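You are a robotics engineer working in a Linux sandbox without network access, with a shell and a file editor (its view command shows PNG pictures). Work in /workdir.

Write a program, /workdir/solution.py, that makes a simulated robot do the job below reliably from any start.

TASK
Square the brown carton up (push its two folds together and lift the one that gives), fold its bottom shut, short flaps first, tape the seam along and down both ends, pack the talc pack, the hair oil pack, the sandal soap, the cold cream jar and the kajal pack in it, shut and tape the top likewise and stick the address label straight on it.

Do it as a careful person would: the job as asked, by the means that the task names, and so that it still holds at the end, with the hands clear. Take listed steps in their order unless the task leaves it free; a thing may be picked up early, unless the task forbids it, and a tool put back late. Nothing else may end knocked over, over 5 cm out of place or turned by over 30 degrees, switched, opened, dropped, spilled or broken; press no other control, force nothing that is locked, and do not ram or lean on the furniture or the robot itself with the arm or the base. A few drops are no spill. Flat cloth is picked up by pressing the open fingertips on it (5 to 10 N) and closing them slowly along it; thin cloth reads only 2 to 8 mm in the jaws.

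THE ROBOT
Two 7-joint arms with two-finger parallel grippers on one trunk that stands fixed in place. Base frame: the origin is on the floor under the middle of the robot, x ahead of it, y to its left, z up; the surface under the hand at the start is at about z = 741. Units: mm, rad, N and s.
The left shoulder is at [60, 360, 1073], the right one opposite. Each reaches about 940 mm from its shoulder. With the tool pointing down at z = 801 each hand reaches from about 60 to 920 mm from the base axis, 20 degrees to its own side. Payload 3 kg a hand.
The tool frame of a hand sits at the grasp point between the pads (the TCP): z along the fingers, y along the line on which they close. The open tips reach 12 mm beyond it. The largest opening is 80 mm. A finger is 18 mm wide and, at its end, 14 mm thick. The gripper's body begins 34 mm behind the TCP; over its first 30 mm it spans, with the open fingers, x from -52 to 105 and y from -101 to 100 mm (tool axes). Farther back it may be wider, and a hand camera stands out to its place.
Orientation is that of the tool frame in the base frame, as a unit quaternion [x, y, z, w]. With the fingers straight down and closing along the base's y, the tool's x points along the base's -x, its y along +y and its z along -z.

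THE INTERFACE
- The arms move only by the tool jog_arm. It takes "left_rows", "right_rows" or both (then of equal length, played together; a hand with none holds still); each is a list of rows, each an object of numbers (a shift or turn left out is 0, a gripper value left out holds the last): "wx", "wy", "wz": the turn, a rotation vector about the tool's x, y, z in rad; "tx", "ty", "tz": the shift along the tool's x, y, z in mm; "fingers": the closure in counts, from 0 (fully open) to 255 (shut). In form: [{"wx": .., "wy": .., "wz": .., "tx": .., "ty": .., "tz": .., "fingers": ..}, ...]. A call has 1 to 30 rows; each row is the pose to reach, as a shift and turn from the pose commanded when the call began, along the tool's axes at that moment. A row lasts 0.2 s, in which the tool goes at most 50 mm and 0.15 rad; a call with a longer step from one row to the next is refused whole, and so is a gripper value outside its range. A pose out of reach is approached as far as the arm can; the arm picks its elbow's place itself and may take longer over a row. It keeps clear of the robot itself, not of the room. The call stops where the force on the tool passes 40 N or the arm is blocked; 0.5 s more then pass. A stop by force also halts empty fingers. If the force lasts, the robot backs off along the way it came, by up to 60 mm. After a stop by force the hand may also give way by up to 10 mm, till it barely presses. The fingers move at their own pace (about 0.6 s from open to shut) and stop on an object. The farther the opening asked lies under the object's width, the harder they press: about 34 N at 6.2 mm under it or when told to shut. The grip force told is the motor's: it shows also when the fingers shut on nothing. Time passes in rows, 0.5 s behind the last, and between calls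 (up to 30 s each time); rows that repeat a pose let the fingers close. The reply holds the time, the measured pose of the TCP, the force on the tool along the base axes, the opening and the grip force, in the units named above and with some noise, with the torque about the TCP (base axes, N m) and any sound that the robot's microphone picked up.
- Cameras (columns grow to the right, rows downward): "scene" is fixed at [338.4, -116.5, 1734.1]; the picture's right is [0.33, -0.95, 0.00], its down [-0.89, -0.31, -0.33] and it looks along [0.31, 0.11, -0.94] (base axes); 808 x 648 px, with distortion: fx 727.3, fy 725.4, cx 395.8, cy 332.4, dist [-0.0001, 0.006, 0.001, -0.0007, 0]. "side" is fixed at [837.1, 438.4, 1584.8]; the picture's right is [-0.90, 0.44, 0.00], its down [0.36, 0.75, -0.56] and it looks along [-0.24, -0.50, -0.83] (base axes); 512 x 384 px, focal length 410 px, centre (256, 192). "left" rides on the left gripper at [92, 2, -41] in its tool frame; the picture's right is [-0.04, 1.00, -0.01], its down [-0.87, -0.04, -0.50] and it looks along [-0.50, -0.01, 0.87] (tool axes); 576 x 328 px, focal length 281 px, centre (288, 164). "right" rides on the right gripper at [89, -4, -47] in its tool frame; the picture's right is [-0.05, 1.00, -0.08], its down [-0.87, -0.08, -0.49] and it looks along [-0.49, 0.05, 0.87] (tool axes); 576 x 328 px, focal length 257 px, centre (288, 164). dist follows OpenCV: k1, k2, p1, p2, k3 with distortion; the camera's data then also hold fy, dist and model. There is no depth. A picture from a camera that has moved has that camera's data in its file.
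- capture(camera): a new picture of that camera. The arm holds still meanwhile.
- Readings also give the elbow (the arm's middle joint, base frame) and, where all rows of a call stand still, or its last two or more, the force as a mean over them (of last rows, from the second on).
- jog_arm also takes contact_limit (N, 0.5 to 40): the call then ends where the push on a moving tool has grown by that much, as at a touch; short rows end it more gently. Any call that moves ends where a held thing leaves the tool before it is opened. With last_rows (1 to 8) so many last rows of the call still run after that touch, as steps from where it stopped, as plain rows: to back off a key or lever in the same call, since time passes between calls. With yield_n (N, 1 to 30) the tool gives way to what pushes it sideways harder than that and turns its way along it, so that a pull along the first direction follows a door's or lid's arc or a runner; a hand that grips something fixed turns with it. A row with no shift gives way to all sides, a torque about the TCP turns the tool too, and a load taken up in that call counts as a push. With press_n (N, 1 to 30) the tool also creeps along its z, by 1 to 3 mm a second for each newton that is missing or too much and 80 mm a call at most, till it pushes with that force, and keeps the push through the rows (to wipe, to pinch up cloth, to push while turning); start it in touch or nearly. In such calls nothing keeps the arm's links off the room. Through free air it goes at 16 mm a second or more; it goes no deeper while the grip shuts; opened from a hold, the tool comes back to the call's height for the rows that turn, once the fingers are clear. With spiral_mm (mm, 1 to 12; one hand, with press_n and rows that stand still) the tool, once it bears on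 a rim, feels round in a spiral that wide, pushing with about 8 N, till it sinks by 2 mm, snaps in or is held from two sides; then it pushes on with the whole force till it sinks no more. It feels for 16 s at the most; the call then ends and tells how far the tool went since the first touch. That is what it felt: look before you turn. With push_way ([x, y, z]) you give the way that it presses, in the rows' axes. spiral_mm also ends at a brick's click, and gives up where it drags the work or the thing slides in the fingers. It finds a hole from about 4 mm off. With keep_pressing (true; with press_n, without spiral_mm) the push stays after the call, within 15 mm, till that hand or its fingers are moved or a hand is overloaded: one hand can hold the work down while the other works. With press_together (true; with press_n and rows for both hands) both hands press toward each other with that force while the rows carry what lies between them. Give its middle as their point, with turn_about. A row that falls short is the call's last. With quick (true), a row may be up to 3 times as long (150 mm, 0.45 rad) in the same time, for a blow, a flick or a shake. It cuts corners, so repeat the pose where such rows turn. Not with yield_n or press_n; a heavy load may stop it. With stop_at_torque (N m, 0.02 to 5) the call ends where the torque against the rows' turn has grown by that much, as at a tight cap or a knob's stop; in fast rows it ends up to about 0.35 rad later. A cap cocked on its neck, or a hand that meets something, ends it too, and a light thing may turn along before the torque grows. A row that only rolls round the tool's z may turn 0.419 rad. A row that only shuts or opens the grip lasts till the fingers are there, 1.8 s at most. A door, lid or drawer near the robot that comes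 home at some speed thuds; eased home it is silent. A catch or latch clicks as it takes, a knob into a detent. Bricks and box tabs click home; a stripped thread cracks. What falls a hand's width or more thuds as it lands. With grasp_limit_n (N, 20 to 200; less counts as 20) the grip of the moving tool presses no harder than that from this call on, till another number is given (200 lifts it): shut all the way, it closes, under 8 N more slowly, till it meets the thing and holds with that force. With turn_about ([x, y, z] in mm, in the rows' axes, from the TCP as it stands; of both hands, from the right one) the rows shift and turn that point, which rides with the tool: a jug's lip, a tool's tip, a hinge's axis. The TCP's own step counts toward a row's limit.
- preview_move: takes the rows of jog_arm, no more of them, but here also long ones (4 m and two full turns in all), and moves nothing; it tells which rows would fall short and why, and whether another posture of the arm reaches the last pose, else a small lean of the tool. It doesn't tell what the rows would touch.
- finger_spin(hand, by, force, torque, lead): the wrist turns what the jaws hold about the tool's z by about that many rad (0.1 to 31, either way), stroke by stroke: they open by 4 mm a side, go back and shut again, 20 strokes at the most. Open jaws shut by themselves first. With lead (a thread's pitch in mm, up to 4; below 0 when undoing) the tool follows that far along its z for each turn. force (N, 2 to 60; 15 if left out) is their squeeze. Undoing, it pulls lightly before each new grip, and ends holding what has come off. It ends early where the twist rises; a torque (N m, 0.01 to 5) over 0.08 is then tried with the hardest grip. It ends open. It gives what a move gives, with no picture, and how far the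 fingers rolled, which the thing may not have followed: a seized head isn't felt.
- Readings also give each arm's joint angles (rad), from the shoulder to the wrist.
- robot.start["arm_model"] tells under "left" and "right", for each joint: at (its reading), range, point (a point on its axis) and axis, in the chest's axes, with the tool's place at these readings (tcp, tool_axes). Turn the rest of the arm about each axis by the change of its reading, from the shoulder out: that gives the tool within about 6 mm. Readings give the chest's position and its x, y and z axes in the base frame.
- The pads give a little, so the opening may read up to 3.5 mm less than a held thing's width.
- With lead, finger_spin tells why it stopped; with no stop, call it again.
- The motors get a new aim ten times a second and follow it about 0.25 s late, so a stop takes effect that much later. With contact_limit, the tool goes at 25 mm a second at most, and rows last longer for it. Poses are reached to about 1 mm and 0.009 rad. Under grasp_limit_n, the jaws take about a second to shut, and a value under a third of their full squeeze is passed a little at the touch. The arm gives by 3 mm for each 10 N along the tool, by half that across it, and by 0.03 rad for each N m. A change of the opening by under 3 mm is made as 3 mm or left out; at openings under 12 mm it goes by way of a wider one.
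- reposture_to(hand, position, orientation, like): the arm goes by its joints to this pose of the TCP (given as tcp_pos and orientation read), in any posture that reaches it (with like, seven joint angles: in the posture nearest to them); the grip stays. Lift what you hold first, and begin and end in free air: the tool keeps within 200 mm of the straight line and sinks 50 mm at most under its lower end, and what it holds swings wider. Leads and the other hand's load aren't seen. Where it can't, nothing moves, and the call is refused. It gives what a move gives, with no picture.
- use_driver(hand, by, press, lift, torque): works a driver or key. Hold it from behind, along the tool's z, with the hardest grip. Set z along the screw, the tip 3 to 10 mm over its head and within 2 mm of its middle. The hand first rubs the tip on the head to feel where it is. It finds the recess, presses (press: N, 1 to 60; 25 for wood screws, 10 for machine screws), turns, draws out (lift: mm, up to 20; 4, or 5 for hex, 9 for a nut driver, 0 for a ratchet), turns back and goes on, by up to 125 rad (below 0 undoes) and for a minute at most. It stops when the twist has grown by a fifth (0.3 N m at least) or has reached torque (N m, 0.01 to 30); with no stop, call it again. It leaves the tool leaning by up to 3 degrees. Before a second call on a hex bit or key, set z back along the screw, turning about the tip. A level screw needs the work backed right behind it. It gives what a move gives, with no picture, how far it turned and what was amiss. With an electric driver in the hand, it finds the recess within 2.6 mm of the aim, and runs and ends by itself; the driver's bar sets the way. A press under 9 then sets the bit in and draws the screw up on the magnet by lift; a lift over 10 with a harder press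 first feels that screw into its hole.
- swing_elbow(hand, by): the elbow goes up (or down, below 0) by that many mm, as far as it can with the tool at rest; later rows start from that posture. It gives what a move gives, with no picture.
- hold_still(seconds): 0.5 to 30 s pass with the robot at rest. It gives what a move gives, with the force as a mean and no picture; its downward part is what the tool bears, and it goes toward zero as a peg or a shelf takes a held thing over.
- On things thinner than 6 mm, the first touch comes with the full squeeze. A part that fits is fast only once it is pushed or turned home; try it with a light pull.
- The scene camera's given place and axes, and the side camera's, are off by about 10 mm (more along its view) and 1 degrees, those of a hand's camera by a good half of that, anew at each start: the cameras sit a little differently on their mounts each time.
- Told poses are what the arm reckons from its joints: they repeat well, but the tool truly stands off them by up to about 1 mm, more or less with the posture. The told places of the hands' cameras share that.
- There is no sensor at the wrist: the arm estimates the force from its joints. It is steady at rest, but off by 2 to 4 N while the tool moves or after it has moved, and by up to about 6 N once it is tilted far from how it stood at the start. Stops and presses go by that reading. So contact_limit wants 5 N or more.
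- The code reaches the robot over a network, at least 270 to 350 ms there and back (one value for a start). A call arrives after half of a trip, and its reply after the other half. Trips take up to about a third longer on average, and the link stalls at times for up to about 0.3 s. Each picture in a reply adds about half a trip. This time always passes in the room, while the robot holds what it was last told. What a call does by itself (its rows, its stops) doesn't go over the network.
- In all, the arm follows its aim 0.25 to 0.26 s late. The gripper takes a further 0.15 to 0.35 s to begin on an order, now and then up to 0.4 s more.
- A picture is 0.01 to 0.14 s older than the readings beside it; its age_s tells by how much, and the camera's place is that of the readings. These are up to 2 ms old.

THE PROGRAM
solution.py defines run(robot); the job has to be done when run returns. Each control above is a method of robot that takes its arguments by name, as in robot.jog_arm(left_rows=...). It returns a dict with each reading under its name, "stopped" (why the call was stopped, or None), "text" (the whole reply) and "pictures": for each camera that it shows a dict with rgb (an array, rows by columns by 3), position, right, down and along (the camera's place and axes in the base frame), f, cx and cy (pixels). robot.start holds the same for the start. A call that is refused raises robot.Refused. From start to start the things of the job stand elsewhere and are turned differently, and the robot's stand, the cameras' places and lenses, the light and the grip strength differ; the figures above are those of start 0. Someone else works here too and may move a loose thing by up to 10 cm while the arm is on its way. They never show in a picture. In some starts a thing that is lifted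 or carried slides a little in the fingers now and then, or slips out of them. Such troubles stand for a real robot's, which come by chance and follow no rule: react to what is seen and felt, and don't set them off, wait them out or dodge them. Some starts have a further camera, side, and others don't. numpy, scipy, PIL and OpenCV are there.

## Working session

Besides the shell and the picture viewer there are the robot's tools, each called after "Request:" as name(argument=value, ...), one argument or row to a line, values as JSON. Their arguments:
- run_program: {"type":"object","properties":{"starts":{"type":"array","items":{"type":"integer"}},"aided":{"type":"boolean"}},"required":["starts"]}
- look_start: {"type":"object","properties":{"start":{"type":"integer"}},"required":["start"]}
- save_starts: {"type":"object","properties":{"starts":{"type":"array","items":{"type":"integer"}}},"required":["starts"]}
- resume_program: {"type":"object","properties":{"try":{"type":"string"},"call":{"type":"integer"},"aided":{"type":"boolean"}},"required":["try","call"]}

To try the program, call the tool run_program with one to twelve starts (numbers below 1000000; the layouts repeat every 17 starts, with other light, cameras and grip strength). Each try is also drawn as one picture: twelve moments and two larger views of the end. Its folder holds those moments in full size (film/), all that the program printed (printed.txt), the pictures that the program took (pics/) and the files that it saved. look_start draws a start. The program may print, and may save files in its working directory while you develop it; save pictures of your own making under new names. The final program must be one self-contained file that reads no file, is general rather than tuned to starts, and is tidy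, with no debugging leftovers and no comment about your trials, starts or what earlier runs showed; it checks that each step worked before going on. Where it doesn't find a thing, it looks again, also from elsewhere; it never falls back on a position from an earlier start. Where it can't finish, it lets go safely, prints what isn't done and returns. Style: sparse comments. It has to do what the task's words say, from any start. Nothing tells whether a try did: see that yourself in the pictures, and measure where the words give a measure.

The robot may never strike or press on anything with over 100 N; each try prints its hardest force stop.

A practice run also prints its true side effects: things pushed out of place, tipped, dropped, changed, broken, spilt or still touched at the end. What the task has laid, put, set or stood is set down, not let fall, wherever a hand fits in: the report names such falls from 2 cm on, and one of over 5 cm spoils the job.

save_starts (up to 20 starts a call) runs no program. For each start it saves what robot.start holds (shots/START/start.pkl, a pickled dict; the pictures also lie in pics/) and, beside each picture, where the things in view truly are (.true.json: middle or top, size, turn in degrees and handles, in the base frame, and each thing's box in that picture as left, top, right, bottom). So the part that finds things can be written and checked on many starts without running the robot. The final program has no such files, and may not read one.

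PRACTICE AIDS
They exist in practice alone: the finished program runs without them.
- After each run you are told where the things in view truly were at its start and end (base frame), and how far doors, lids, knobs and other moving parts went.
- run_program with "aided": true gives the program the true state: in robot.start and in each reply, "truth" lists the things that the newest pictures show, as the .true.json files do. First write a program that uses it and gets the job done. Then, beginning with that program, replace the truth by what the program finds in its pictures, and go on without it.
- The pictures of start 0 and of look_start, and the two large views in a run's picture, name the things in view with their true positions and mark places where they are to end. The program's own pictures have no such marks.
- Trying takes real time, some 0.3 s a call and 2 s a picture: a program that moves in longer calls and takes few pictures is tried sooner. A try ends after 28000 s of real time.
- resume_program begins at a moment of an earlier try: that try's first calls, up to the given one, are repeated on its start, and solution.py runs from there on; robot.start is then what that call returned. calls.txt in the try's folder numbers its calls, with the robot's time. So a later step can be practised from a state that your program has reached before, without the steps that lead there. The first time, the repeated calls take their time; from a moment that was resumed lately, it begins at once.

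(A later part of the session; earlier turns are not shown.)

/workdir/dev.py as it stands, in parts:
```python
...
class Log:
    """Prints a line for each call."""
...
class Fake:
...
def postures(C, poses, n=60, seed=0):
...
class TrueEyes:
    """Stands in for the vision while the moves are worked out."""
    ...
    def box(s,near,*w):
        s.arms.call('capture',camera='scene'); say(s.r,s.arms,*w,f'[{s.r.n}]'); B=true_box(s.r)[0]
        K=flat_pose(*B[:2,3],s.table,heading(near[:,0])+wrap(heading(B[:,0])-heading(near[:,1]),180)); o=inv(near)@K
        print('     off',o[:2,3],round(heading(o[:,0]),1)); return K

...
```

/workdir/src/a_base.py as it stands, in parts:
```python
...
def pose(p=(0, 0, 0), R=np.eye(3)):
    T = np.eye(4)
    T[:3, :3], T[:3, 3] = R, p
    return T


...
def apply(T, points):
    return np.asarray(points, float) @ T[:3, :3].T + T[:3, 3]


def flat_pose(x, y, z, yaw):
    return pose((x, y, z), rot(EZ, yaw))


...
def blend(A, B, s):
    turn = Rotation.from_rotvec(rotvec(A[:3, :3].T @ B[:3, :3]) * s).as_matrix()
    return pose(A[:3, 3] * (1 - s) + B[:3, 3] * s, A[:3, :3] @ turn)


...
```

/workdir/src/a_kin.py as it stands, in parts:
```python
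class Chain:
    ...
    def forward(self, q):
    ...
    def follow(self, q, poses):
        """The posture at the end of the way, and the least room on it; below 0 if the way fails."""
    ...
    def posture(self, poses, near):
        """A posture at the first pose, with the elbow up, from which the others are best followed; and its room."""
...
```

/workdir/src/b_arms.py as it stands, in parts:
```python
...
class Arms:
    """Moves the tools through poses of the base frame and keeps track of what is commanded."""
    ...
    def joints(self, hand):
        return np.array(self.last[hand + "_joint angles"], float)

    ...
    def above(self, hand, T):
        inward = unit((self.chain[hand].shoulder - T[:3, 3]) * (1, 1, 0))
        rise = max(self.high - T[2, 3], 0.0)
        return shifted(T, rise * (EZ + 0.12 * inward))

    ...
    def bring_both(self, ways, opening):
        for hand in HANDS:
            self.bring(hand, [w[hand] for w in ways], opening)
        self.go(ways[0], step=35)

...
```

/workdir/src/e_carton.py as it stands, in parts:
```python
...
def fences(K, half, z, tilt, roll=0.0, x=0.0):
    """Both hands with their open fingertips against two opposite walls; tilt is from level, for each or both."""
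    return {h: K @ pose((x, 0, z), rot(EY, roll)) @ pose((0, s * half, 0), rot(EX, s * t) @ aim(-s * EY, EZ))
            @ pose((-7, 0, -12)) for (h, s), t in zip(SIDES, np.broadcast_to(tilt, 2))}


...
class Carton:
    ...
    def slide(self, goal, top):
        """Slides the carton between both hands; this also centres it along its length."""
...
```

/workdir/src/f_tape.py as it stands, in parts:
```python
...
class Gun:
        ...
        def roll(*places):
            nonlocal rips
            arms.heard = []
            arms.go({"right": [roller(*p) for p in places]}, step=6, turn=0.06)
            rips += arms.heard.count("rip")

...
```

```bash
cd /workdir && cat > /tmp/t2.py <<'EOF'
import sys; sys.path.insert(0,'/workdir')
from dev import *
np.set_printoptions(precision=2)
A=Arms(Fake(0)); ch=A.chain['right']
def roller(K,y, z, angle):
    x = -cos(angle) * EY - sin(angle) * EZ
    return K @ pose((0, y, z), np.column_stack([x, np.cross(-EX, x), -EX])) @ inv(ROLLER) @ TAPING_GRIP
for W in ((686,-275,733+174),(665,-290,733+174),(640,-280,733+174),(665,-290,733+100),(640,-280,733+100)):
  for w in (8,20,34,45):
    K=flat_pose(*W,w)
    st=[roller(K,*p) for p in ((-160,60,130),(-150,-50,130),(-END,12,105),(0,12,95),(END,12,55),(126,-50,28))]
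    q,r=ch.posture(st,A.joints('right'))
    o=postures(ch,st,25)
    print(W,w,round(r,2),q,'| best',round(o[0][0],2),o[0][1],o[0][2])
print([ (s[:3,3],s[:3,2]) for s in st])
EOF
python3 /tmp/t2.py
cat > solution.py <<'EOF'
import sys; sys.path.insert(0,'/workdir')
from dev import *
def run(robot):
    robot = Log(robot, 2); A = Arms(robot); E=TrueEyes(A); E.table=733; C=Carton(A,E); G=Gun(A,E)
    W=flat_pose(665,-290,E.table,8); robot.frame=W; robot.trace=(9,50)
    K=E.box(W); top=174; tilts=(40,58); arms=A; goal=W@flat_pose(0,0,0,26)
    arms.bring_both([fences(K, END + 22, top + 60, tilts), fences(goal, END + 20, top - 20, tilts)], 80)
    arms.go(fences(K, END + 22, top - 20, tilts), step=25)
    arms.go(fences(K, END - 3, top - 20, tilts), step=4)
    for s in (.15,.3,.45,.6,.8,1,.5,0):
        arms.go(fences(blend(K, goal, s), END - 3, top - 20, tilts), step=4)
EOF
```

```text
(686, -275, 907) 8 0.6 [-0.62  0.32  0.11  1.71  1.19  0.99 -0.98] | best 0.63 [ 0.18  0.46 -0.88  1.7   1.51  1.26 -1.04] [ 0.68  0.55  0.19  1.75 -1.55  1.27  1.05]
(686, -275, 907) 20 0.55 [-0.46  0.6  -0.05  1.29  1.15  1.24 -0.93] | best 0.61 [ 0.02  0.75 -0.83  1.28  1.59  1.51 -0.97] [ 0.42  0.35  0.49  2.09 -1.76  1.19  1.16]Traceback (most recent call last):
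  File "/tmp/t2.py", line 14, in <module>
    print(W,w,round(r,2),q,'| best',round(o[0][0],2),o[0][1],o[0][2])
                                          ~^^^
IndexError: list index out of range
```

Request:
resume_program(
  try="047_start13",
  call=89,
  aided=true,
)

```text
start 13: the program ran to its end; ended at 271 s after 17 calls; force stops 0; side effects: parcel right is still touched; parcel left is still touched; picture: runs/051_start13/film.png
truly, at the start (base frame, mm): brown carton middle [754.0, -189.0, 735.0], turned -78.0 degrees; talc pack middle [846.0, -1.0, 747.0], turned -8.0 degrees; brown carton inside top [713.0, -198.0, 811.0], turned -78.0 degrees; hair oil pack middle [584.0, 14.0, 750.0], turned 125.0 degrees; sandal soap middle [597.0, 115.0, 746.0], turned 62.0 degrees; cold cream jar middle [683.0, 210.0, 751.0], turned -65.0 degrees; kajal pack middle [746.0, -17.0, 742.0], turned -84.0 degrees; address label middle [827.0, 122.0, 808.0], turned -84.0 degrees; brown carton front bottom flap middle [670.0, -207.0, 735.0], turned to 0.0 degrees (shut 90.0, open 0.0); brown carton left bottom flap middle [666.0, -172.0, 741.0], turned to 0.0 degrees (shut 90.0, open 0.0); brown carton back bottom flap middle [701.0, -353.0, 744.0], turned to 0.0 degrees (shut 90.0, open 0.0); brown carton right bottom flap middle [712.0, -387.0, 737.0], turned to -0.0 degrees (shut 90.0, open 0.0); label feeder middle [853.0, 125.0, 770.0], turned -84.0 degrees; brown carton left wall middle [747.0, -155.0, 741.0], turned to 2.0 degrees (shut 90.0, open 0.0); brown carton back wall middle [785.0, -336.0, 744.0], turned to 178.0 degrees (shut 90.0, open 0.0); brown carton left top flap middle [828.0, -138.0, 741.0], turned to 0.0 degrees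 (shut 90.0, open 0.0)
truly, at the end (base frame, mm): brown carton middle [589.0, -298.0, 857.0], turned -83.0 degrees; talc pack middle [846.0, -1.0, 747.0], turned -8.0 degrees; brown carton inside top [665.0, -289.0, 899.0], turned -83.0 degrees; hair oil pack middle [584.0, 14.0, 750.0], turned 125.0 degrees; sandal soap middle [597.0, 115.0, 746.0], turned 62.0 degrees; cold cream jar middle [683.0, 210.0, 751.0], turned -65.0 degrees; kajal pack middle [746.0, -17.0, 742.0], turned -84.0 degrees; address label middle [827.0, 122.0, 808.0], turned -84.0 degrees; brown carton left wall middle [651.0, -178.0, 857.0], turned to 89.9 degrees (shut 90.0, open 0.0); brown carton right wall middle [679.0, -400.0, 857.0], turned to 89.9 degrees (shut 90.0, open 0.0); brown carton right bottom flap middle [674.0, -362.0, 903.0], turned to 86.6 degrees (shut 90.0, open 0.0); brown carton left bottom flap middle [656.0, -215.0, 903.0], turned to 86.6 degrees (shut 90.0, open 0.0); brown carton left top flap middle [651.0, -178.0, 774.0], turned to -0.0 degrees (shut 90.0, open 0.0); brown carton right top flap middle [679.0, -400.0, 774.0], turned to -0.0 degrees (shut 90.0, open 0.0); brown carton front bottom flap middle [617.0, -295.0, 931.0], turned to 46.7 degrees (shut 90.0, open 0.0); brown carton back bottom flap middle [714.0, -282.0, 931.0], turned to 46.6 degrees (shut 90.0, open 0.0)
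truly, parts that move: brown carton front bottom flap turns from 90 (shut) to 0 (open) degrees: 0 at the start, 0 to 47.3 on the way, 46.7 at the end; brown carton left bottom flap turns from 90 (shut) to 0 (open) degrees: 0 at the start, 0 to 87.5 on the way, 86.6 at the end; brown carton back bottom flap turns from 90 (shut) to 0 (open) degrees: 0 at the start, 0 to 47.5 on the way, 46.6 at the end; brown carton right bottom flap turns from 90 (shut) to 0 (open) degrees: -0 at the start, -0 to 87.5 on the way, 86.6 at the end; brown carton left wall turns from 90 (shut) to 0 (open) degrees: 2 at the start, 2 to 89.9 on the way, 89.9 at the end; brown carton back wall turns from 90 (shut) to 0 (open) degrees: 178 at the start, 91 to 178 on the way, 91 at the end; brown carton left top flap turns from 90 (shut) to 0 (open) degrees: 0 at the start, 0 to 0 on the way, -0 at the end; brown carton right wall turns from 90 (shut) to 0 (open) degrees: 89 at the start, 89 to 89.9 on the way, 89.9 at the end
[1] L [-2.4 -1.   2.8] R [ 0.6 -3.3  4. ] a=89 [ 665 -289  857] yaw97 xz-0 zz-90 bb48 fb47 lb88 rb88
     off [0.2 1.1] -0.7
[9] L 3 130 156 F -4 7 2 | R -2 -126 161 F -0 -10 3 | a=90 0 1 124 yaw90 xz0 zz-90 bb47 fb47 lb87 rb87 
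[10] L -6 129 157 F -1 10 1 | R 6 -127 161 F 1 -11 3 | a=90 2 1 124 yaw94 xz0 zz-90 bb47 fb47 lb87 rb87 
[11] L -15 128 156 F -1 8 1 | R 15 -126 162 F 1 -10 3 | a=90 4 1 124 yaw98 xz-0 zz-90 bb47 fb47 lb87 rb87 
[12] L -23 127 156 F -2 8 1 | R 24 -125 162 F 1 -10 3 | a=90 6 2 124 yaw101 xz-0 zz-90 bb47 fb47 lb87 rb87 
[13] L -33 124 156 F -2 9 0 | R 33 -124 162 F 3 -11 2 | a=90 9 2 124 yaw105 xz-0 zz-90 bb47 fb47 lb87 rb87 
[14] L -44 120 156 F -3 9 2 | R 44 -120 162 F 4 -11 3 | a=90 13 4 124 yaw111 xz-0 zz-90 bb47 fb47 lb87 rb87 
[15] L -55 115 156 F -5 9 -0 | R 54 -116 163 F 4 -11 3 | a=90 16 8 124 yaw116 xz0 zz-90 bb47 fb47 lb87 rb87 
[16] L -27 126 156 F -2 8 1 | R 27 -125 161 F 2 -10 2 | a=90 8 2 124 yaw103 xz-0 zz-90 bb47 fb47 lb87 rb87 
[17] L 3 129 155 F -2 7 2 | R -2 -127 161 F 1 -9 3 | a=90 0 1 124 yaw89 xz-0 zz-90 bb47 fb47 lb87 rb87
```

```bash
cd /workdir && sed -i 's/    o=postures(ch,st,25)//; s/,q,.| best.*$/,q,ch.follow(q,st)[0])/; s/(8,20,34,45)/(14,20,27,34)/; s/(686,-275,733+174),//' /tmp/t2.py && python3 /tmp/t2.py; cat runs/036_start13/solution.py | head -50; grep -v '^  \[' runs/036_start13/printed.txt | cut -c1-200 | tail -30
```

```text
(665, -290, 907) 14 0.57 [-0.3   0.44 -0.32  1.56  1.29  1.23 -1.02] [-1.12 -1.15  1.75  2.12 -0.37  0.37  0.59]
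(665, -290, 907) 20 0.44 [-0.37  0.57 -0.24  1.35  1.24  1.32 -0.98] [-0.98 -1.29  1.71  2.3   0.02  0.18  0.29]
(665, -290, 907) 27 0.4 [-0.43  0.76 -0.15  1.03  1.18  1.42 -0.91] [-0.86 -1.33  1.75  2.46  0.45  0.01 -0.08]
(665, -290, 907) 34 -9.0 [ 0.04 -0.09  0.05  2.37  0.01  0.87  0.08] [-0.66  1.11  0.62  0.55  0.51  1.45 -0.68]
(640, -280, 907) 14 0.45 [-0.25  0.35 -0.37  1.68  1.29  1.22 -1.05] [-1.02 -1.28  1.72  2.16 -0.05  0.38  0.38]
(640, -280, 907) 20 0.39 [-0.32  0.48 -0.29  1.49  1.25  1.31 -1.03] [-0.9  -1.34  1.71  2.32  0.18  0.23  0.19]
(640, -280, 907) 27 0.36 [-0.38  0.64 -0.2   1.23  1.2   1.41 -0.98] [-0.78 -1.37  1.75  2.48  0.53  0.08 -0.11]
(640, -280, 907) 34 0.33 [-0.58  0.86  0.21  0.88  0.91  1.44 -0.84] [-0.69 -1.36  1.86  2.51  1.32 -0.03 -0.83]
(665, -290, 833) 14 0.28 [-1.54  1.26  1.45  1.7  -0.35  0.68 -0.31] [-1.12 -1.45  1.82  2.11  0.16  0.31  0.35]
(665, -290, 833) 20 0.32 [-1.39  1.3   1.44  1.49 -0.33  0.84 -0.38] [-1.04 -1.35  1.82  2.27 -0.13  0.15  0.55]
(665, -290, 833) 27 0.26 [-1.18  1.33  1.41  1.19 -0.29  1.04 -0.47] [-0.93 -1.37  1.8   2.45 -0.15 -0.05  0.57]
(665, -290, 833) 34 0.11 [-0.68  1.15  0.6   0.65  0.52  1.37 -0.78] [-0.92 -1.42  1.97  2.16  2.48 -0.16 -1.95]
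(640, -280, 833) 14 -9.53 [-0.53  0.41 -0.02  1.74  1.25  1.09 -1.16] [ 1.74  1.2  -1.15  1.59  2.86 -0.58 -2.47]
(640, -280, 833) 20 -3.66 [-0.63  0.53  0.12  1.56  1.13  1.14 -1.11] [ 1.87  1.37 -1.15  1.62  2.86 -0.58 -2.45]
(640, -280, 833) 27 0.14 [-0.58  0.69  0.12  1.32  1.06  1.25 -1.06] [-1.11 -1.27  2.08  1.92  2.46 -0.44 -2.05]
(640, -280, 833) 34 0.36 [-0.82  0.96  0.66  1.03  0.56  1.24 -0.86] [-0.87 -1.37  2.01  2.18  2.41 -0.22 -1.88]
[(array([ 825.77, -562.57, 1055.52]), array([ 0.4 ,  0.77, -0.49])), (array([ 820.18, -554.28,  945.52]), array([ 0.4 ,  0.77, -0.49])), (array([ 752.31, -453.65, 1067.57]), array([ 0.54,  0.57, -0.62])), (array([ 666.16, -325.93, 1080.3 ]), array([ 0.6 ,  0.47, -0.64])), (array([ 510.94,  -95.81, 1059.13]), array([ 0.84,  0.12, -0.53])), (array([456.62, -15.29, 923.46]), array([ 0.95, -0.04, -0.3 ]))]
import sys; sys.path.insert(0,'/workdir')
from dev import *
def run(robot):
    robot = Log(robot, 2); A = Arms(robot)
    zt=733
    H = pose((-5,0,4), rot(EY,-40)@aim(-EZ,EX))
    def rep(*w):
        B,a,fl=true_box(robot); print(*w,A.force('left')[2].round(),A.force('right')[1:].round(),A.last['right_ft_torque'][0],(inv(K)@A.measured('right')@inv(H)@pose((234,-32,0)))[1:3,3].round(1),(inv(K)@B)[1,3].round() if B is not None else '',extra(A.last))
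        if B is not None: assert abs((inv(K)@B)[1,3])<35
    def shot(*cs):
        for c in cs: A.call('capture', camera=c)
    K=flat_pose(671.5,-227,zt+174,6.5)
    def gun(y,z,th):
        x = -np.cos(rad(th))*EY - np.sin(rad(th))*EZ
        n = np.cross(EZ,EY)
        return K@pose((0,y,z),np.column_stack([x,np.cross(n,x),n]))@pose((-234,32,0))@H
    L=lambda z,y=70:K@pose((0,y,z),rot(EX,35)@aim(-EY,EZ))@pose((9,0,-12))
    A.move({'left':L(70)},opening=70); A.move({'left':L(-16)},step=6); rep('held')
    def go(*p):
        assert not A.move({'right':[gun(*q) for q in p]},step=6,turn=.05); rep(*p[-1])
    A.move({'right':gun(-145,-45,100)},step=15); rep('free')
    for y in range(-129,-112):
        go((y,-45,100))
        if 'rip' in extra(A.last): break
    y+=2
    for z in range(-52,-85,-8): go((y,z,100))
    go((y,-45,100))
    for z in range(-40,1,5): go((y,z,100))
    for y,z in ((-121,5),(-119,9),(-114,11),(-110,11),(-105,10),(-100,10),(-95,10),(-90,10),(-85,10),(-80,10),(-75,10),(-70,10)): go((y,z,100))
    A.move({'right':[gun(-70,60,100),gun(-250,120,110)]}); shot('scene','right')
-121 -45 100 29.0 [-1. -2.] -0.96 [-127.   -45.9] -0.0 
-120 -45 100 29.0 [-2. -2.] -1.0 [-126.7  -46.2] -0.0 
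-119 -45 100 29.0 [-2. -2.] -1.16 [-126.1  -46.3] -0.0 heard: rip
-117 -52 100 29.0 [-2. -2.] -1.16 [-126.1  -53.1] -0.0 
-117 -60 100 29.0 [-2. -2.] -1.12 [-125.5  -61. ] -0.0 
-117 -68 100 29.0 [-2. -3.] -1.08 [-125.7  -68.6] -0.0 
-117 -76 100 29.0 [-2. -2.] -0.99 [-125.4  -76.7] -0.0 
-117 -84 100 29.0 [-2. -2.] -1.11 [-125.5  -84.5] -0.0 
-117 -45 100 29.0 [-3. -2.] -1.12 [-125.   -46.5] -0.0 
-117 -40 100 29.0 [-3. -3.] -1.05 [-124.8  -42.1] -0.0 
-117 -35 100 29.0 [-4. -2.] -0.97 [-125.  -37.] 0.0 heard: rip
-117 -30 100 29.0 [-3. -2.] -1.04 [-124.6  -31.3] 0.0 
-117 -25 100 28.0 [-3. -3.] -1.03 [-124.4  -26.3] 0.0 
-117 -20 100 29.0 [-3. -3.] -1.09 [-124.4  -21.8] 0.0 
-117 -15 100 29.0 [-3. -3.] -1.08 [-124.4  -16.6] 0.0 heard: rip
-117 -10 100 29.0 [-3. -3.] -0.96 [-124.3  -10.6] 0.0 
-117 -5 100 28.0 [-3. -3.] -0.84 [-124.2   -6.3] 0.0 
-117 0 100 29.0 [-3. -2.] -0.82 [-124.1   -0.9] 0.0 
-121 5 100 30.0 [-1. -1.] -0.19 [-120.8    5.6] 0.0 
-119 9 100 29.0 [ 1. -2.] -0.1 [-117.8   10.1] 0.0 
-114 11 100 29.0 [ 0. -0.] -0.13 [-112.9   12.8] 0.0 
-110 11 100 29.0 [ 1. -0.] 0.1 [-107.9   13.2] 0.0 
-105 10 100 29.0 [0. 2.] 0.2 [-102.5   13.2] 0.0 heard: rip
-100 10 100 29.0 [1. 3.] 0.08 [-96.5  13.2] 0.0 
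-95 10 100 29.0 [1. 5.] 0.01 [-91.3  13.1] 0.0 heard: rip
-90 10 100 29.0 [1. 4.] 0.1 [-86.4  13.1] 0.0 
-85 10 100 29.0 [1. 6.] 0.18 [-81.8  13.1] 0.0 
-80 10 100 29.0 [2. 5.] 0.13 [-77.   13.2] 0.0 
-75 10 100 29.0 [1. 5.] 0.11 [-72.1  13. ] 0.0 heard: rip
-70 10 100 29.0 [0. 5.] 0.19 [-67.7  12.9] 0.0 
```

```bash
cd /workdir && ls -lt exp /tmp/*.py *.py | head -40
```

```text
-rw-r--r-- 1 agent agent  680 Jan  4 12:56 /tmp/t2.py
-rw-r--r-- 1 agent agent  658 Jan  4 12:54 solution.py
-rw-r--r-- 1 agent agent 9394 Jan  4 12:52 dev.py
-rw-r--r-- 1 agent agent  850 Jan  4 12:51 /tmp/t1.py
-rw-r--r-- 1 agent agent 1102 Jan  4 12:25 /tmp/t.py
-rw-r--r-- 1 agent agent  639 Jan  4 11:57 crop.py
-rw-r--r-- 1 agent agent  601 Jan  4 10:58 mont.py

exp:
total 8
-rw-r--r-- 1 agent agent 2716 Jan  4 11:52 flaps_ok.py
-rw-r--r-- 1 agent agent 1077 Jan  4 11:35 layouts.py
```

```bash
cd /workdir && cat > col.py <<'EOF'
"""Rough sphere models for clearance checks (development only)."""
import sys; sys.path.insert(0,'/workdir')
from dev import *
def seg(a,b,r,n=None):
    a,b=np.array(a,float),np.array(b,float); n=n or int(np.linalg.norm(a-b)/(r*.7))+2
    return np.c_[np.linspace(a,b,n),np.full(n,r)]
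HANDS_=np.vstack([seg((0,-84,z),(0,84,z),20) for z in (-52,-68,-84)]+[seg((92,0,-54),(92,0,-72),17),seg((30,0,-90),(85,0,-80),10),seg((-40,-10,-52),(-40,-10,-72),14),seg((-40,10,-52),(-40,10,-72),14),seg((0,0,-135),(0,0,-250),48),seg((0,-60,-135),(0,-62,-135),28),seg((0,0,-30),(0,0,0),14)])
GUN=np.vstack([seg((-55,0,0),(70,0,0),17)]+[seg((133+25*cos(a),26+25*sin(a),0),(133+25*cos(a),26+25*sin(a),0),32,1) for a in range(0,360,45)]+[seg((160,-20,z),(230,-28,z),16) for z in (-14,14)])
def put(T,S): return np.c_[apply(T,S[:,:3]),S[:,3]]
def arm(ch,q):
    T,p,ax=ch.forward(q)
    return np.vstack([seg(p[1],p[3],65),seg(p[3],p[5],60),seg(p[5]-60*ax[5],p[5]+60*ax[5],55),put(T,HANDS_)])
def clear(S1,S2): return (np.linalg.norm(S1[:,None,:3]-S2[None,:,:3],axis=2)-S1[:,None,3]-S2[None,:,3]).min()
def boxclear(S,T,half):
    p=np.abs(apply(inv(T),S[:,:3]))-half
    return (np.linalg.norm(np.maximum(p,0),axis=1)+np.minimum(p.max(1),0)-S[:,3]).min()
def track(ch,q,way):
    out=[]
    for w in way: q,r=ch.follow(q,[w]); out.append(q)
    return out
EOF
cat > /tmp/t3.py <<'EOF'
import sys; sys.path.insert(0,'/workdir')
from col import *
np.set_printoptions(precision=1)
A=Arms(Fake(0)); ch=A.chain['right']; cl=A.chain['left']
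print(ch.points, ch.tool[:3,3])
def roller(K,y, z, angle):
    x = -cos(angle) * EY - sin(angle) * EZ
    return K @ pose((0, y, z), np.column_stack([x, np.cross(-EX, x), -EX])) @ inv(ROLLER) @ TAPING_GRIP
import itertools
for xy,w in [((665,-280),w) for w in (8,18,27)]+[((665,-200),w) for w in (8,20)]+[((665,-330),w) for w in (20,)]+[((700,-280),8),((700,-150),70),((700,-150),90),((720,-50),80)]:
  o=[]
  for top in (174,100):
    K=flat_pose(*xy,738+top,w)
    th=130 if w<40 else 105
    st=[roller(K,*p) for p in ((-160,60,th),(-150,-50,th),(-END,12,105),(-40,12,98),(20,12,90),(70,12,72),(END,12,55),(126,0,35),(126,-50,28),(126,-58,60))]
    q,r=ch.posture(st,A.joints('right'))
    if r<0: o.append(f'room {r:.1f}'); continue
    qs=track(ch,q,st)
    R=np.vstack([np.vstack([arm(ch,q),put(T@inv(TAPING_GRIP),GUN)]) for q,T in list(zip(qs,st))[3:]])
    best=(-999,)
    for y,az,el in itertools.product((0,60),(0,-25,-50,-80),(25,40,60)):
      for xx in (EX,-EX,EZ):
        T=K @ pose((60, y, 0), rot(EZ, az) @ rot(EX, el) @ aim(-EY, xx)) @ pose((0, 0, -12))
        if clear(put(T,HANDS_),R)<best[0] or np.linalg.norm(apply(T,(0,0,-210))-cl.shoulder)>800: continue
        ql,rl=cl.posture([T],A.joints('left'))
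        if rl>0.2: best=max(best,(round(clear(arm(cl,ql),R)),y,az,el,xx.tolist()))
    o.append(f'room {r:.2f} qend {qs[-2]} {best}')
  print(xy,w,*o,sep=' | ',flush=True)
EOF
time python3 /tmp/t3.py
```

```text
[[  60.  -359.9 1072.9]
 [  60.  -359.9 1072.9]
 [  30.1 -360.9 1387.5]
 [ 111.9 -353.7 1395.3]
 [ 457.3 -324.1 1210.6]
 [ 457.3 -324.1 1210.6]
 [ 545.  -316.8 1103.6]] [ 545.  -316.8 1003.6]
(665, -280) | 8 | room 0.59 qend [-1.3 -1.1  1.8  1.9 -0.3  0.6  0.6] (-70, 60, 0, 25, [0.0, 0.0, 1.0]) | room 0.41 qend [-1.4 -1.   2.1  1.9 -0.7  0.6  0.9] (-70, 60, 0, 25, [1.0, 0.0, 0.0])
(665, -280) | 18 | room 0.56 qend [-1.  -1.2  1.7  2.2 -0.4  0.3  0.6] (-42, 60, -25, 40, [1.0, 0.0, 0.0]) | room 0.35 qend [-1.1 -1.3  1.8  2.2 -0.3  0.2  0.7] (-42, 60, -25, 25, [1.0, 0.0, 0.0])
(665, -280) | 27 | room 0.39 qend [-0.9 -1.3  1.7  2.4  0.5  0.  -0.1] (-25, 60, -25, 25, [1.0, 0.0, 0.0]) | room 0.10 qend [-1.2 -1.2  2.2  1.9  2.2 -0.5 -1.8] (-22, 60, -25, 25, [1.0, 0.0, 0.0])
(665, -200) | 8 | room 0.63 qend [-1.4 -1.   2.1  1.6 -0.6  0.8  0.7] (-72, 60, -25, 25, [1.0, 0.0, 0.0]) | room 0.42 qend [-1.4 -1.3  1.9  1.6 -0.2  0.7  0.6] (-71, 60, -25, 25, [1.0, 0.0, 0.0])
(665, -200) | 20 | room 0.62 qend [-1.1 -1.1  1.8  2.  -0.4  0.4  0.6] (-39, 60, -25, 25, [1.0, 0.0, 0.0]) | room 0.37 qend [-1.1 -1.3  1.8  2.  -0.2  0.4  0.6] (-33, 60, -25, 25, [1.0, 0.0, 0.0])
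(665, -330) | 20 | room 0.43 qend [-1.  -1.3  1.7  2.4  0.1  0.1  0.2] (-56, 60, -25, 25, [-1.0, -0.0, -0.0]) | room 0.21 qend [-1.8 -0.4  2.6  2.2 -1.7  0.9  1.4] (-72, 60, 0, 25, [1.0, 0.0, 0.0])
(700, -280) | 8 | room 0.64 qend [ 0.2  0.7  0.8  1.7 -1.8  1.5  1. ] (-79, 60, 0, 40, [0.0, 0.0, 1.0]) | room 0.40 qend [ 1.8  1.3 -1.3  1.8 -0.2  0.5  0.6] (-87, 60, 0, 25, [0.0, 0.0, 1.0])
(700, -150) | 70 | room -9.0 | room -9.0
(700, -150) | 90 | room -9.0 | room -9.0
(720, -50) | 80 | room -9.0 | room -9.0
real	0m21.763s
user	0m20.744s
sys	0m1.031s
```

```bash
cd /workdir && cat > /tmp/t3.py <<'EOF'
import sys; sys.path.insert(0,'/workdir')
from col import *
np.set_printoptions(precision=1)
A=Arms(Fake(0)); ch=A.chain['right']; cl=A.chain['left']
def roller(K,y, z, angle):
    x = -cos(angle) * EY - sin(angle) * EZ
    return K @ pose((0, y, z), np.column_stack([x, np.cross(-EX, x), -EX])) @ inv(ROLLER) @ TAPING_GRIP
import itertools
for xy,w,th2 in [((665,-280),w,t) for w in (8,20) for t in (28,0)]+[((665,-200),8,10),((635,-280),8,10)]:
  o=[]
  for top in (174,100):
    K=flat_pose(*xy,738+top,w)
    th=130
    st=[roller(K,*p) for p in ((-160,60,th),(-150,-50,th),(-END,12,105),(-40,12,98),(20,12,90),(70,12,72),(END,12,55),(126,-5,th2),(126,-50,max(th2,10 if top==100 else 0)))]
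    q,r=ch.posture(st,A.joints('right'))
    if r<0: o.append(f'room {r:.1f}'); continue
    qs=track(ch,q,st)
    R=np.vstack([np.vstack([arm(ch,q),put(T@inv(TAPING_GRIP),GUN)]) for q,T in list(zip(qs,st))[-2:]])
    best=(-999,)
    for x,y,az,el in itertools.product((0,55),(-20,20,60),(50,25,0,-25,-50),(40,55,70)):
      for xx in (EX,-EX,EZ,-EZ):
        T=K @ pose((x, y, 0), rot(EZ, az) @ rot(EX, el) @ aim(-EY, xx)) @ pose((0, 0, -12))
        if clear(put(T,HANDS_),R)<best[0] or np.linalg.norm(apply(T,(0,0,-207))-cl.shoulder)>800: continue
        ql,rl=cl.posture([T],A.joints('left'))
        if rl>0.15: best=max(best,(round(clear(arm(cl,ql),R)),x,y,az,el,xx.tolist()))
    o.append(f'room {r:.2f} elbow {ch.forward(qs[-1])[1][3].round()} {best}')
  print(xy,w,th2,*o,sep=' | ',flush=True)
EOF
time python3 /tmp/t3.py
```

```text
(665, -280) | 8 | 28 | room 0.59 elbow [  44.  -55. 1188.] (-74, 0, -20, 50, 40, [-1.0, -0.0, -0.0]) | room 0.41 elbow [  89.  -64. 1208.] (-61, 0, -20, 50, 40, [-1.0, -0.0, -0.0])
(665, -280) | 8 | 0 | room 0.52 elbow [ 103.  -43. 1139.] (15, 0, 60, 50, 70, [1.0, 0.0, 0.0]) | room 0.41 elbow [ 101.  -41. 1130.] (14, 0, 60, 50, 70, [-0.0, -0.0, -1.0])
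(665, -280) | 20 | 28 | room 0.52 elbow [ -35.  -65. 1175.] (-55, 55, 60, -25, 40, [0.0, 0.0, 1.0]) | room 0.35 elbow [  24.  -76. 1229.] (-45, 55, 60, -25, 55, [1.0, 0.0, 0.0])
(665, -280) | 20 | 0 | room 0.20 elbow [ 105.  -84. 1242.] (12, 0, 60, 25, 70, [0.0, 0.0, 1.0]) | room 0.35 elbow [  20.  -47. 1158.] (20, 0, 60, 50, 70, [1.0, 0.0, 0.0])
(665, -200) | 8 | 10 | room 0.61 elbow [ 287. -144. 1167.] (-10, 0, 60, -25, 70, [-0.0, -0.0, -1.0]) | room 0.23 elbow [ 109.  -37. 1060.] (28, 0, 60, 50, 70, [-1.0, -0.0, -0.0])
(635, -280) | 8 | 10 | room 0.38 elbow [  25.  -38. 1118.] (-2, 0, 60, 50, 70, [0.0, 0.0, 1.0]) | room 0.22 elbow [ 137.  -65. 1190.] (-16, 0, 60, 25, 70, [1.0, 0.0, 0.0])
real	1m14.430s
user	1m14.145s
sys	0m0.436s
```

```bash
cd /workdir
cat > /tmp/t3.py <<'EOF'
import sys; sys.path.insert(0,'/workdir')
from col import *
np.set_printoptions(precision=1)
A=Arms(Fake(0)); ch=A.chain['right']; cl=A.chain['left']
def roller(K,y, z, angle):
    x = -cos(angle) * EY - sin(angle) * EZ
    return K @ pose((0, y, z), np.column_stack([x, np.cross(-EX, x), -EX])) @ inv(ROLLER) @ TAPING_GRIP
import itertools
for w in (8,16):
  cases=[]
  for x,top,th2 in ((635,174,0),(680,174,0),(635,100,15),(680,100,15)):
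    K=flat_pose(x,-280,738+top,w); th=125
    st=[roller(K,*p) for p in ((-160,60,th),(-150,-50,th),(-END,12,105),(-40,12,98),(20,12,90),(70,12,72),(END,12,55),(124,3,20),(126,-10,th2),(126,-50,th2))]
    q,r=ch.posture(st,A.joints('right')); qs=track(ch,q,st); print(round(r,2),q,qs[-1],ch.forward(qs[-1])[1][[3,5]].round().tolist())
    cases.append((K,np.vstack([np.vstack([arm(ch,q),put(T@inv(TAPING_GRIP),GUN)]) for q,T in list(zip(qs,st))[-2:]])))
  res=[]
  q0=cl.follow(A.joints('left'),[pose((430,520,1070),DOWN)])[0]
  for y,az,el,ro in itertools.product((30,70),(0,25,50,75),(60,70,78),(0,90,180,270)):
    o=[]
    for K,R in cases:
        T=K @ pose((0, y, 0), rot(EZ, az) @ rot(EX, el) @ aim(-EY, EZ)@rot(EZ,ro)) @ pose((0, 0, -12))
        ql,rl=cl.follow(q0,[A.above('left',T),T])
        if rl<0.1: break
        o.append(round(clear(arm(cl,ql),R)))
    else: res.append((min(o),o,y,az,el,ro))
  for r in sorted(res)[::-1][:6]: print(r)
EOF
time python3 /tmp/t3.py
```

```text
0.29 [-0.1  0.2 -0.5  1.9  1.3  1.  -1.1] [-1.3 -1.4  2.   1.7 -0.5  0.9  0.5] [[37.0, -34.0, 1084.0], [365.0, 127.0, 940.0]]
0.63 [-0.2  0.3 -0.4  1.8  1.3  1.  -1. ] [ 0.5  1.   0.6  1.5 -2.   1.8  0.8] [[305.0, -169.0, 1174.0], [417.0, 138.0, 956.0]]
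0.23 [-1.8  1.1  1.5  2.1 -0.4  0.5 -0.2] [-1.7 -0.9  2.5  1.7 -1.1  1.1  1. ] [[135.0, -76.0, 1215.0], [387.0, 114.0, 980.0]]
0.43 [-1.6  1.1  1.5  1.9 -0.4  0.5 -0.2] [-1.5 -1.3  2.1  1.7 -0.6  0.8  0.8] [[98.0, -41.0, 1133.0], [422.0, 103.0, 963.0]]
(-40, [5, -26, -40, -30], 70, 25, 70, 90)
(-41, [14, -33, -41, -32], 70, 50, 70, 180)
(-41, [7, -27, -41, -31], 70, 25, 70, 180)
(-42, [15, -33, -42, -33], 70, 50, 70, 270)
(-42, [-31, -31, -42, -42], 70, 0, 60, 180)
(-43, [5, -29, -43, -32], 70, 25, 70, 270)
0.18 [-0.2  0.3 -0.4  1.7  1.2  1.2 -1.1] [-1.  -1.5  1.9  2.  -0.3  0.6  0.5] [[-40.0, -50.0, 1055.0], [310.0, 84.0, 937.0]]
0.6 [-0.3  0.4 -0.3  1.5  1.2  1.2 -1. ] [-1.4 -1.1  2.2  1.8 -1.   0.9  0.9] [[64.0, -47.0, 1167.0], [364.0, 103.0, 962.0]]
0.24 [-1.6  1.2  1.5  1.8 -0.4  0.6 -0.3] [-1.6 -0.8  2.5  2.  -1.3  1.   1.2] [[111.0, -92.0, 1253.0], [340.0, 85.0, 988.0]]
0.27 [-1.5  1.2  1.4  1.7 -0.4  0.7 -0.3] [-1.2 -1.5  1.9  2.  -0.3  0.5  0.6] [[9.0, -37.0, 1082.0], [367.0, 58.0, 952.0]]
(-43, [-8, -8, -33, -43], 70, 75, 60, 0)
(-43, [-12, -12, -32, -43], 70, 75, 60, 270)
(-44, [15, 15, -25, -44], 70, 50, 70, 270)
(-44, [-8, -8, -28, -44], 70, 75, 60, 180)
(-45, [14, 14, -22, -45], 70, 50, 70, 180)
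(-45, [7, 7, -22, -45], 70, 25, 70, 180)
real	0m5.158s
user	0m5.094s
sys	0m0.170s
```

```bash
cd /workdir && cat > /tmp/t4.py <<'EOF'
import sys; sys.path.insert(0,'/workdir')
from col import *
np.set_printoptions(precision=1)
A=Arms(Fake(0)); ch=A.chain['right']; cl=A.chain['left']
def roller(K,y, z, angle,H):
    x = -cos(angle) * EY - sin(angle) * EZ
    return K @ pose((0, y, z), np.column_stack([x, np.cross(-EX, x), -EX])) @ inv(ROLLER) @ H
for gx,lean in ((-5,40),(20,25),(40,5)):
  H=pose((gx, 0, 4), rot(EY, -lean) @ aim(-EZ, EX if lean>10 else -EX))
  for xy in ((640,-280),(640,-180)):
   for w in (95,105,115,130):
    o=[]
    for top in (174,100):
        K=flat_pose(*xy,745+top,w); th=92
        st=[roller(K,*p,H) for p in ((-140,10,th),(-140,-50,th),(-END,12,th),(-40,12,90),(20,12,85),(70,12,72),(END,12,55),(124,3,30),(126,-10,20),(126,-50,20),(126,-58,60))]
        q,r=ch.posture(st,A.joints('right'))
        if r<0: o.append(f'{r:.0f}'); continue
        qs=track(ch,q,st); o.append(f'{r:.2f} {q} {qs[-2]}')
    print(gx,lean,xy,w,*o,sep=' | ',flush=True)
EOF
time python3 /tmp/t4.py
```

```text
-5 | 40 | (640, -280) | 95 | -9 | -14
-5 | 40 | (640, -280) | 105 | -9 | -9
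-5 | 40 | (640, -280) | 115 | -9 | -9
-5 | 40 | (640, -280) | 130 | -9 | -9
-5 | 40 | (640, -180) | 95 | -9 | -12
-5 | 40 | (640, -180) | 105 | -9 | -9
-5 | 40 | (640, -180) | 115 | -9 | -9
-5 | 40 | (640, -180) | 130 | -9 | -9
20 | 25 | (640, -280) | 95 | -4 | -5
20 | 25 | (640, -280) | 105 | -9 | -9
20 | 25 | (640, -280) | 115 | -9 | -9
20 | 25 | (640, -280) | 130 | -9 | -9
20 | 25 | (640, -180) | 95 | -19 | -19
20 | 25 | (640, -180) | 105 | -9 | -9
20 | 25 | (640, -180) | 115 | -9 | -9
20 | 25 | (640, -180) | 130 | -9 | -9
40 | 5 | (640, -280) | 95 | 0.26 [-0.5  1.1  0.7  0.9  0.8  1.6  1.4] [-1.4  0.   0.9  2.8  1.   1.7 -0.9] | 0.30 [-0.4  1.1  0.4  0.9  1.   1.6  1.3] [-0.9  0.3  0.4  2.7  1.   1.5 -1. ]
40 | 5 | (640, -280) | 105 | -9 | -9
40 | 5 | (640, -280) | 115 | -9 | -9
40 | 5 | (640, -280) | 130 | -9 | -9
40 | 5 | (640, -180) | 95 | 0.14 [-0.4  1.   0.7  1.   0.9  1.4  1.4] [-1.2 -0.1  1.   2.9  1.4  1.7 -0.9] | 0.20 [-0.1  1.   0.2  1.   1.3  1.6  1.2] [-0.3  0.3  0.1  2.8  1.4  1.5 -1.1]
40 | 5 | (640, -180) | 105 | -9 | -9
40 | 5 | (640, -180) | 115 | -9 | -9
40 | 5 | (640, -180) | 130 | -9 | -9
real	0m4.723s
user	0m4.868s
sys	0m0.044s
```

```bash
cd /workdir && cat > /tmp/t4.py <<'EOF'
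import sys; sys.path.insert(0,'/workdir')
from col import *
np.set_printoptions(precision=1)
A=Arms(Fake(0)); ch=A.chain['right']; cl=A.chain['left']
def roller(K,y, z, angle,H):
    x = -cos(angle) * EY - sin(angle) * EZ
    return K @ pose((0, y, z), np.column_stack([x, np.cross(-EX, x), -EX])) @ inv(ROLLER) @ H
for gx,lean,roll in ((45,0,0),(45,0,-12),(45,0,12),(45,-12,0)):
  H=pose((gx, 0, -3), rot(EX,roll)@rot(EY, -lean) @ aim(-EZ, -EX))
  if roll: continue
  for xy in ((640,-280),(670,-280),(670,-340)):
   for w in (60,70,80,90):
    o=[]
    for top in (174,100):
        K=flat_pose(*xy,745+top,w); th=95
        st=[roller(K,*p,H) for p in ((-142,10,th),(-142,-50,th),(-END,12,th),(-40,12,90),(20,12,85),(70,12,75),(END,12,65),(124,3,45),(126,-10,38),(126,-50,38),(126,-58,60),(150,20,70))]
        q,r=ch.posture(st,A.joints('right'))
        if r<0: o.append(f'{r:.0f}'); continue
        qs=track(ch,q,st); o.append(f'{r:.2f} {q} {qs[-3]}')
    print(lean,xy,w,*o,sep=' | ',flush=True)
EOF
time python3 /tmp/t4.py
```

```text
0 | (640, -280) | 60 | 0.12 [-1.   0.9  1.1  1.6  1.1  0.9  1.1] [-1.9  0.5  2.1  2.9  2.1  0.9 -0.8] | 0.17 [-1.   1.   1.1  1.6  1.1  0.8  1. ] [-1.4  0.7  1.4  2.8  2.   0.9 -1.1]
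0 | (640, -280) | 70 | 0.08 [-0.9  0.9  1.   1.4  1.   1.   1.3] [-2.1  0.7  2.   2.9  1.6  0.9 -0.6] | 0.12 [-0.9  1.1  1.   1.5  0.9  1.   1.2] [-1.6  0.8  1.4  2.9  1.6  0.8 -0.8]
0 | (640, -280) | 80 | 0.15 [-0.3  0.8  0.1  1.2  1.5  1.6  1.2] [-0.3 -0.2  0.1  2.9  1.5  1.6 -0.5] | 0.19 [-0.3  0.9  0.1  1.2  1.5  1.6  1.1] [-0.4  0.1  0.1  2.8  1.5  1.6 -0.7]
0 | (640, -280) | 90 | 0.32 [-0.5  1.1  0.7  0.9  0.9  1.5  1.4] [-1.4 -0.1  1.   2.7  1.2  1.8 -0.5] | 0.33 [-0.4  1.1  0.5  0.9  1.1  1.6  1.3] [-0.9  0.2  0.5  2.7  1.1  1.6 -0.6]
0 | (670, -280) | 60 | 0.21 [-1.   0.9  1.1  1.5  1.   0.9  1.2] [-1.8  0.6  1.9  2.8  2.1  0.9 -0.8] | 0.27 [-0.9  1.1  1.1  1.5  1.   0.8  1.1] [-1.4  0.9  1.4  2.7  2.   0.7 -1.1]
0 | (670, -280) | 70 | 0.17 [-0.8  1.   1.   1.3  0.9  1.   1.3] [-1.9  0.7  1.8  2.9  1.6  0.8 -0.6] | 0.21 [-0.8  1.1  1.   1.3  0.9  1.   1.2] [-1.6  0.9  1.4  2.8  1.5  0.7 -0.8]
0 | (670, -280) | 80 | 0.23 [-0.3  0.9  0.1  1.   1.5  1.6  1.3] [-0.4 -0.1  0.1  2.8  1.5  1.6 -0.4] | 0.27 [-0.3  1.   0.1  1.   1.5  1.5  1.2] [-0.4  0.2  0.2  2.7  1.5  1.6 -0.6]
0 | (670, -280) | 90 | -9 | -9
0 | (670, -340) | 60 | 0.17 [-1.   1.   1.   1.4  1.   1.   1.3] [-1.9  0.6  1.9  2.9  1.8  0.8 -0.7] | 0.22 [-1.   1.1  1.   1.4  0.9  0.9  1.2] [-1.6  0.9  1.4  2.8  1.7  0.7 -0.9]
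0 | (670, -340) | 70 | 0.17 [-0.3  0.8  0.   1.1  1.6  1.5  1.3] [-0.3 -0.2  0.1  2.8  1.7  1.5 -0.5] | 0.21 [-0.3  0.9  0.1  1.1  1.5  1.5  1.2] [-0.4  0.1  0.1  2.8  1.6  1.5 -0.7]
0 | (670, -340) | 80 | 0.27 [-0.6  1.1  0.7  0.8  0.9  1.5  1.4] [-1.5 -0.1  1.1  2.7  1.4  1.8 -0.5] | 0.24 [-0.7  1.4  1.1  0.9  0.5  1.3  1.4] [-1.9  1.   1.3  2.8  0.7  0.8 -0.2]
0 | (670, -340) | 90 | -9 | -9
-12 | (640, -280) | 60 | 0.20 [-1.2  1.2  1.4  1.7  0.9  0.7  1.1] [-1.6  1.3  1.6  2.8  1.6  0.4 -0.9] | 0.23 [-1.1  1.1  1.1  1.6  1.1  0.9  0.9] [-1.4  1.   1.3  2.8  1.6  0.7 -1. ]
-12 | (640, -280) | 70 | 0.16 [-0.3  0.7  0.1  1.4  1.8  1.6  1.1] [-0.3 -0.1  0.2  2.9  1.7  1.7 -0.5] | 0.22 [-0.3  0.8  0.1  1.4  1.7  1.6  1. ] [-0.3  0.2  0.2  2.8  1.6  1.7 -0.8]
-12 | (640, -280) | 80 | 0.27 [-0.3  0.8  0.1  1.2  1.7  1.6  1.2] [-0.4  0.   0.1  2.7  1.4  1.8 -0.5] | 0.32 [-0.3  1.   0.2  1.2  1.6  1.6  1.1] [-0.4  0.3  0.1  2.7  1.3  1.7 -0.7]
-12 | (640, -280) | 90 | 0.42 [-0.6  1.1  0.8  1.   1.1  1.5  1.3] [-1.5  0.2  1.1  2.6  1.   1.7 -0.4] | 0.32 [-0.5  1.2  0.8  1.   1.   1.5  1.3] [-1.3  0.6  0.9  2.6  0.9  1.5 -0.5]
-12 | (670, -280) | 60 | 0.26 [-1.   1.1  1.2  1.5  1.2  0.9  1. ] [-1.6  0.8  1.6  2.8  1.7  0.8 -0.8] | 0.31 [-1.   1.2  1.1  1.5  1.1  0.9  1. ] [-1.4  1.1  1.3  2.7  1.6  0.7 -0.9]
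-12 | (670, -280) | 70 | 0.25 [-0.3  0.8  0.1  1.3  1.7  1.5  1.1] [-0.3 -0.   0.2  2.8  1.7  1.7 -0.5] | 0.31 [-0.3  0.9  0.2  1.2  1.7  1.5  1. ] [-0.4  0.3  0.2  2.7  1.6  1.6 -0.7]
-12 | (670, -280) | 80 | 0.36 [-0.3  1.   0.2  1.   1.6  1.6  1.3] [-0.5  0.1  0.2  2.7  1.4  1.8 -0.5] | 0.35 [-0.6  1.2  0.7  1.   1.1  1.4  1.2] [-1.2  0.5  0.9  2.6  1.2  1.4 -0.6]
-12 | (670, -280) | 90 | -2 | -9
-12 | (670, -340) | 60 | 0.23 [-1.   1.1  1.1  1.4  1.1  1.   1.1] [-1.8  0.8  1.6  2.8  1.5  0.9 -0.6] | 0.27 [-0.4  0.8  0.1  1.4  1.8  1.5  1. ] [-0.3  0.2  0.2  2.7  1.8  1.6 -0.8]
-12 | (670, -340) | 70 | 0.29 [-0.4  0.9  0.1  1.2  1.7  1.6  1.2] [-0.5  0.   0.1  2.7  1.5  1.7 -0.5] | 0.34 [-0.4  1.   0.1  1.1  1.7  1.6  1.1] [-0.5  0.3  0.2  2.6  1.5  1.7 -0.7]
-12 | (670, -340) | 80 | 0.32 [-0.7  1.3  1.1  0.9  0.8  1.4  1.4] [-1.9  0.9  1.4  2.7  0.8  1.2 -0.1] | 0.17 [-0.7  1.4  1.1  0.9  0.7  1.4  1.4] [-1.6  0.8  1.1  2.6  0.8  1.2 -0.4]
-12 | (670, -340) | 90 | -9 | -9
real	0m5.298s
user	0m5.446s
sys	0m0.047s
```

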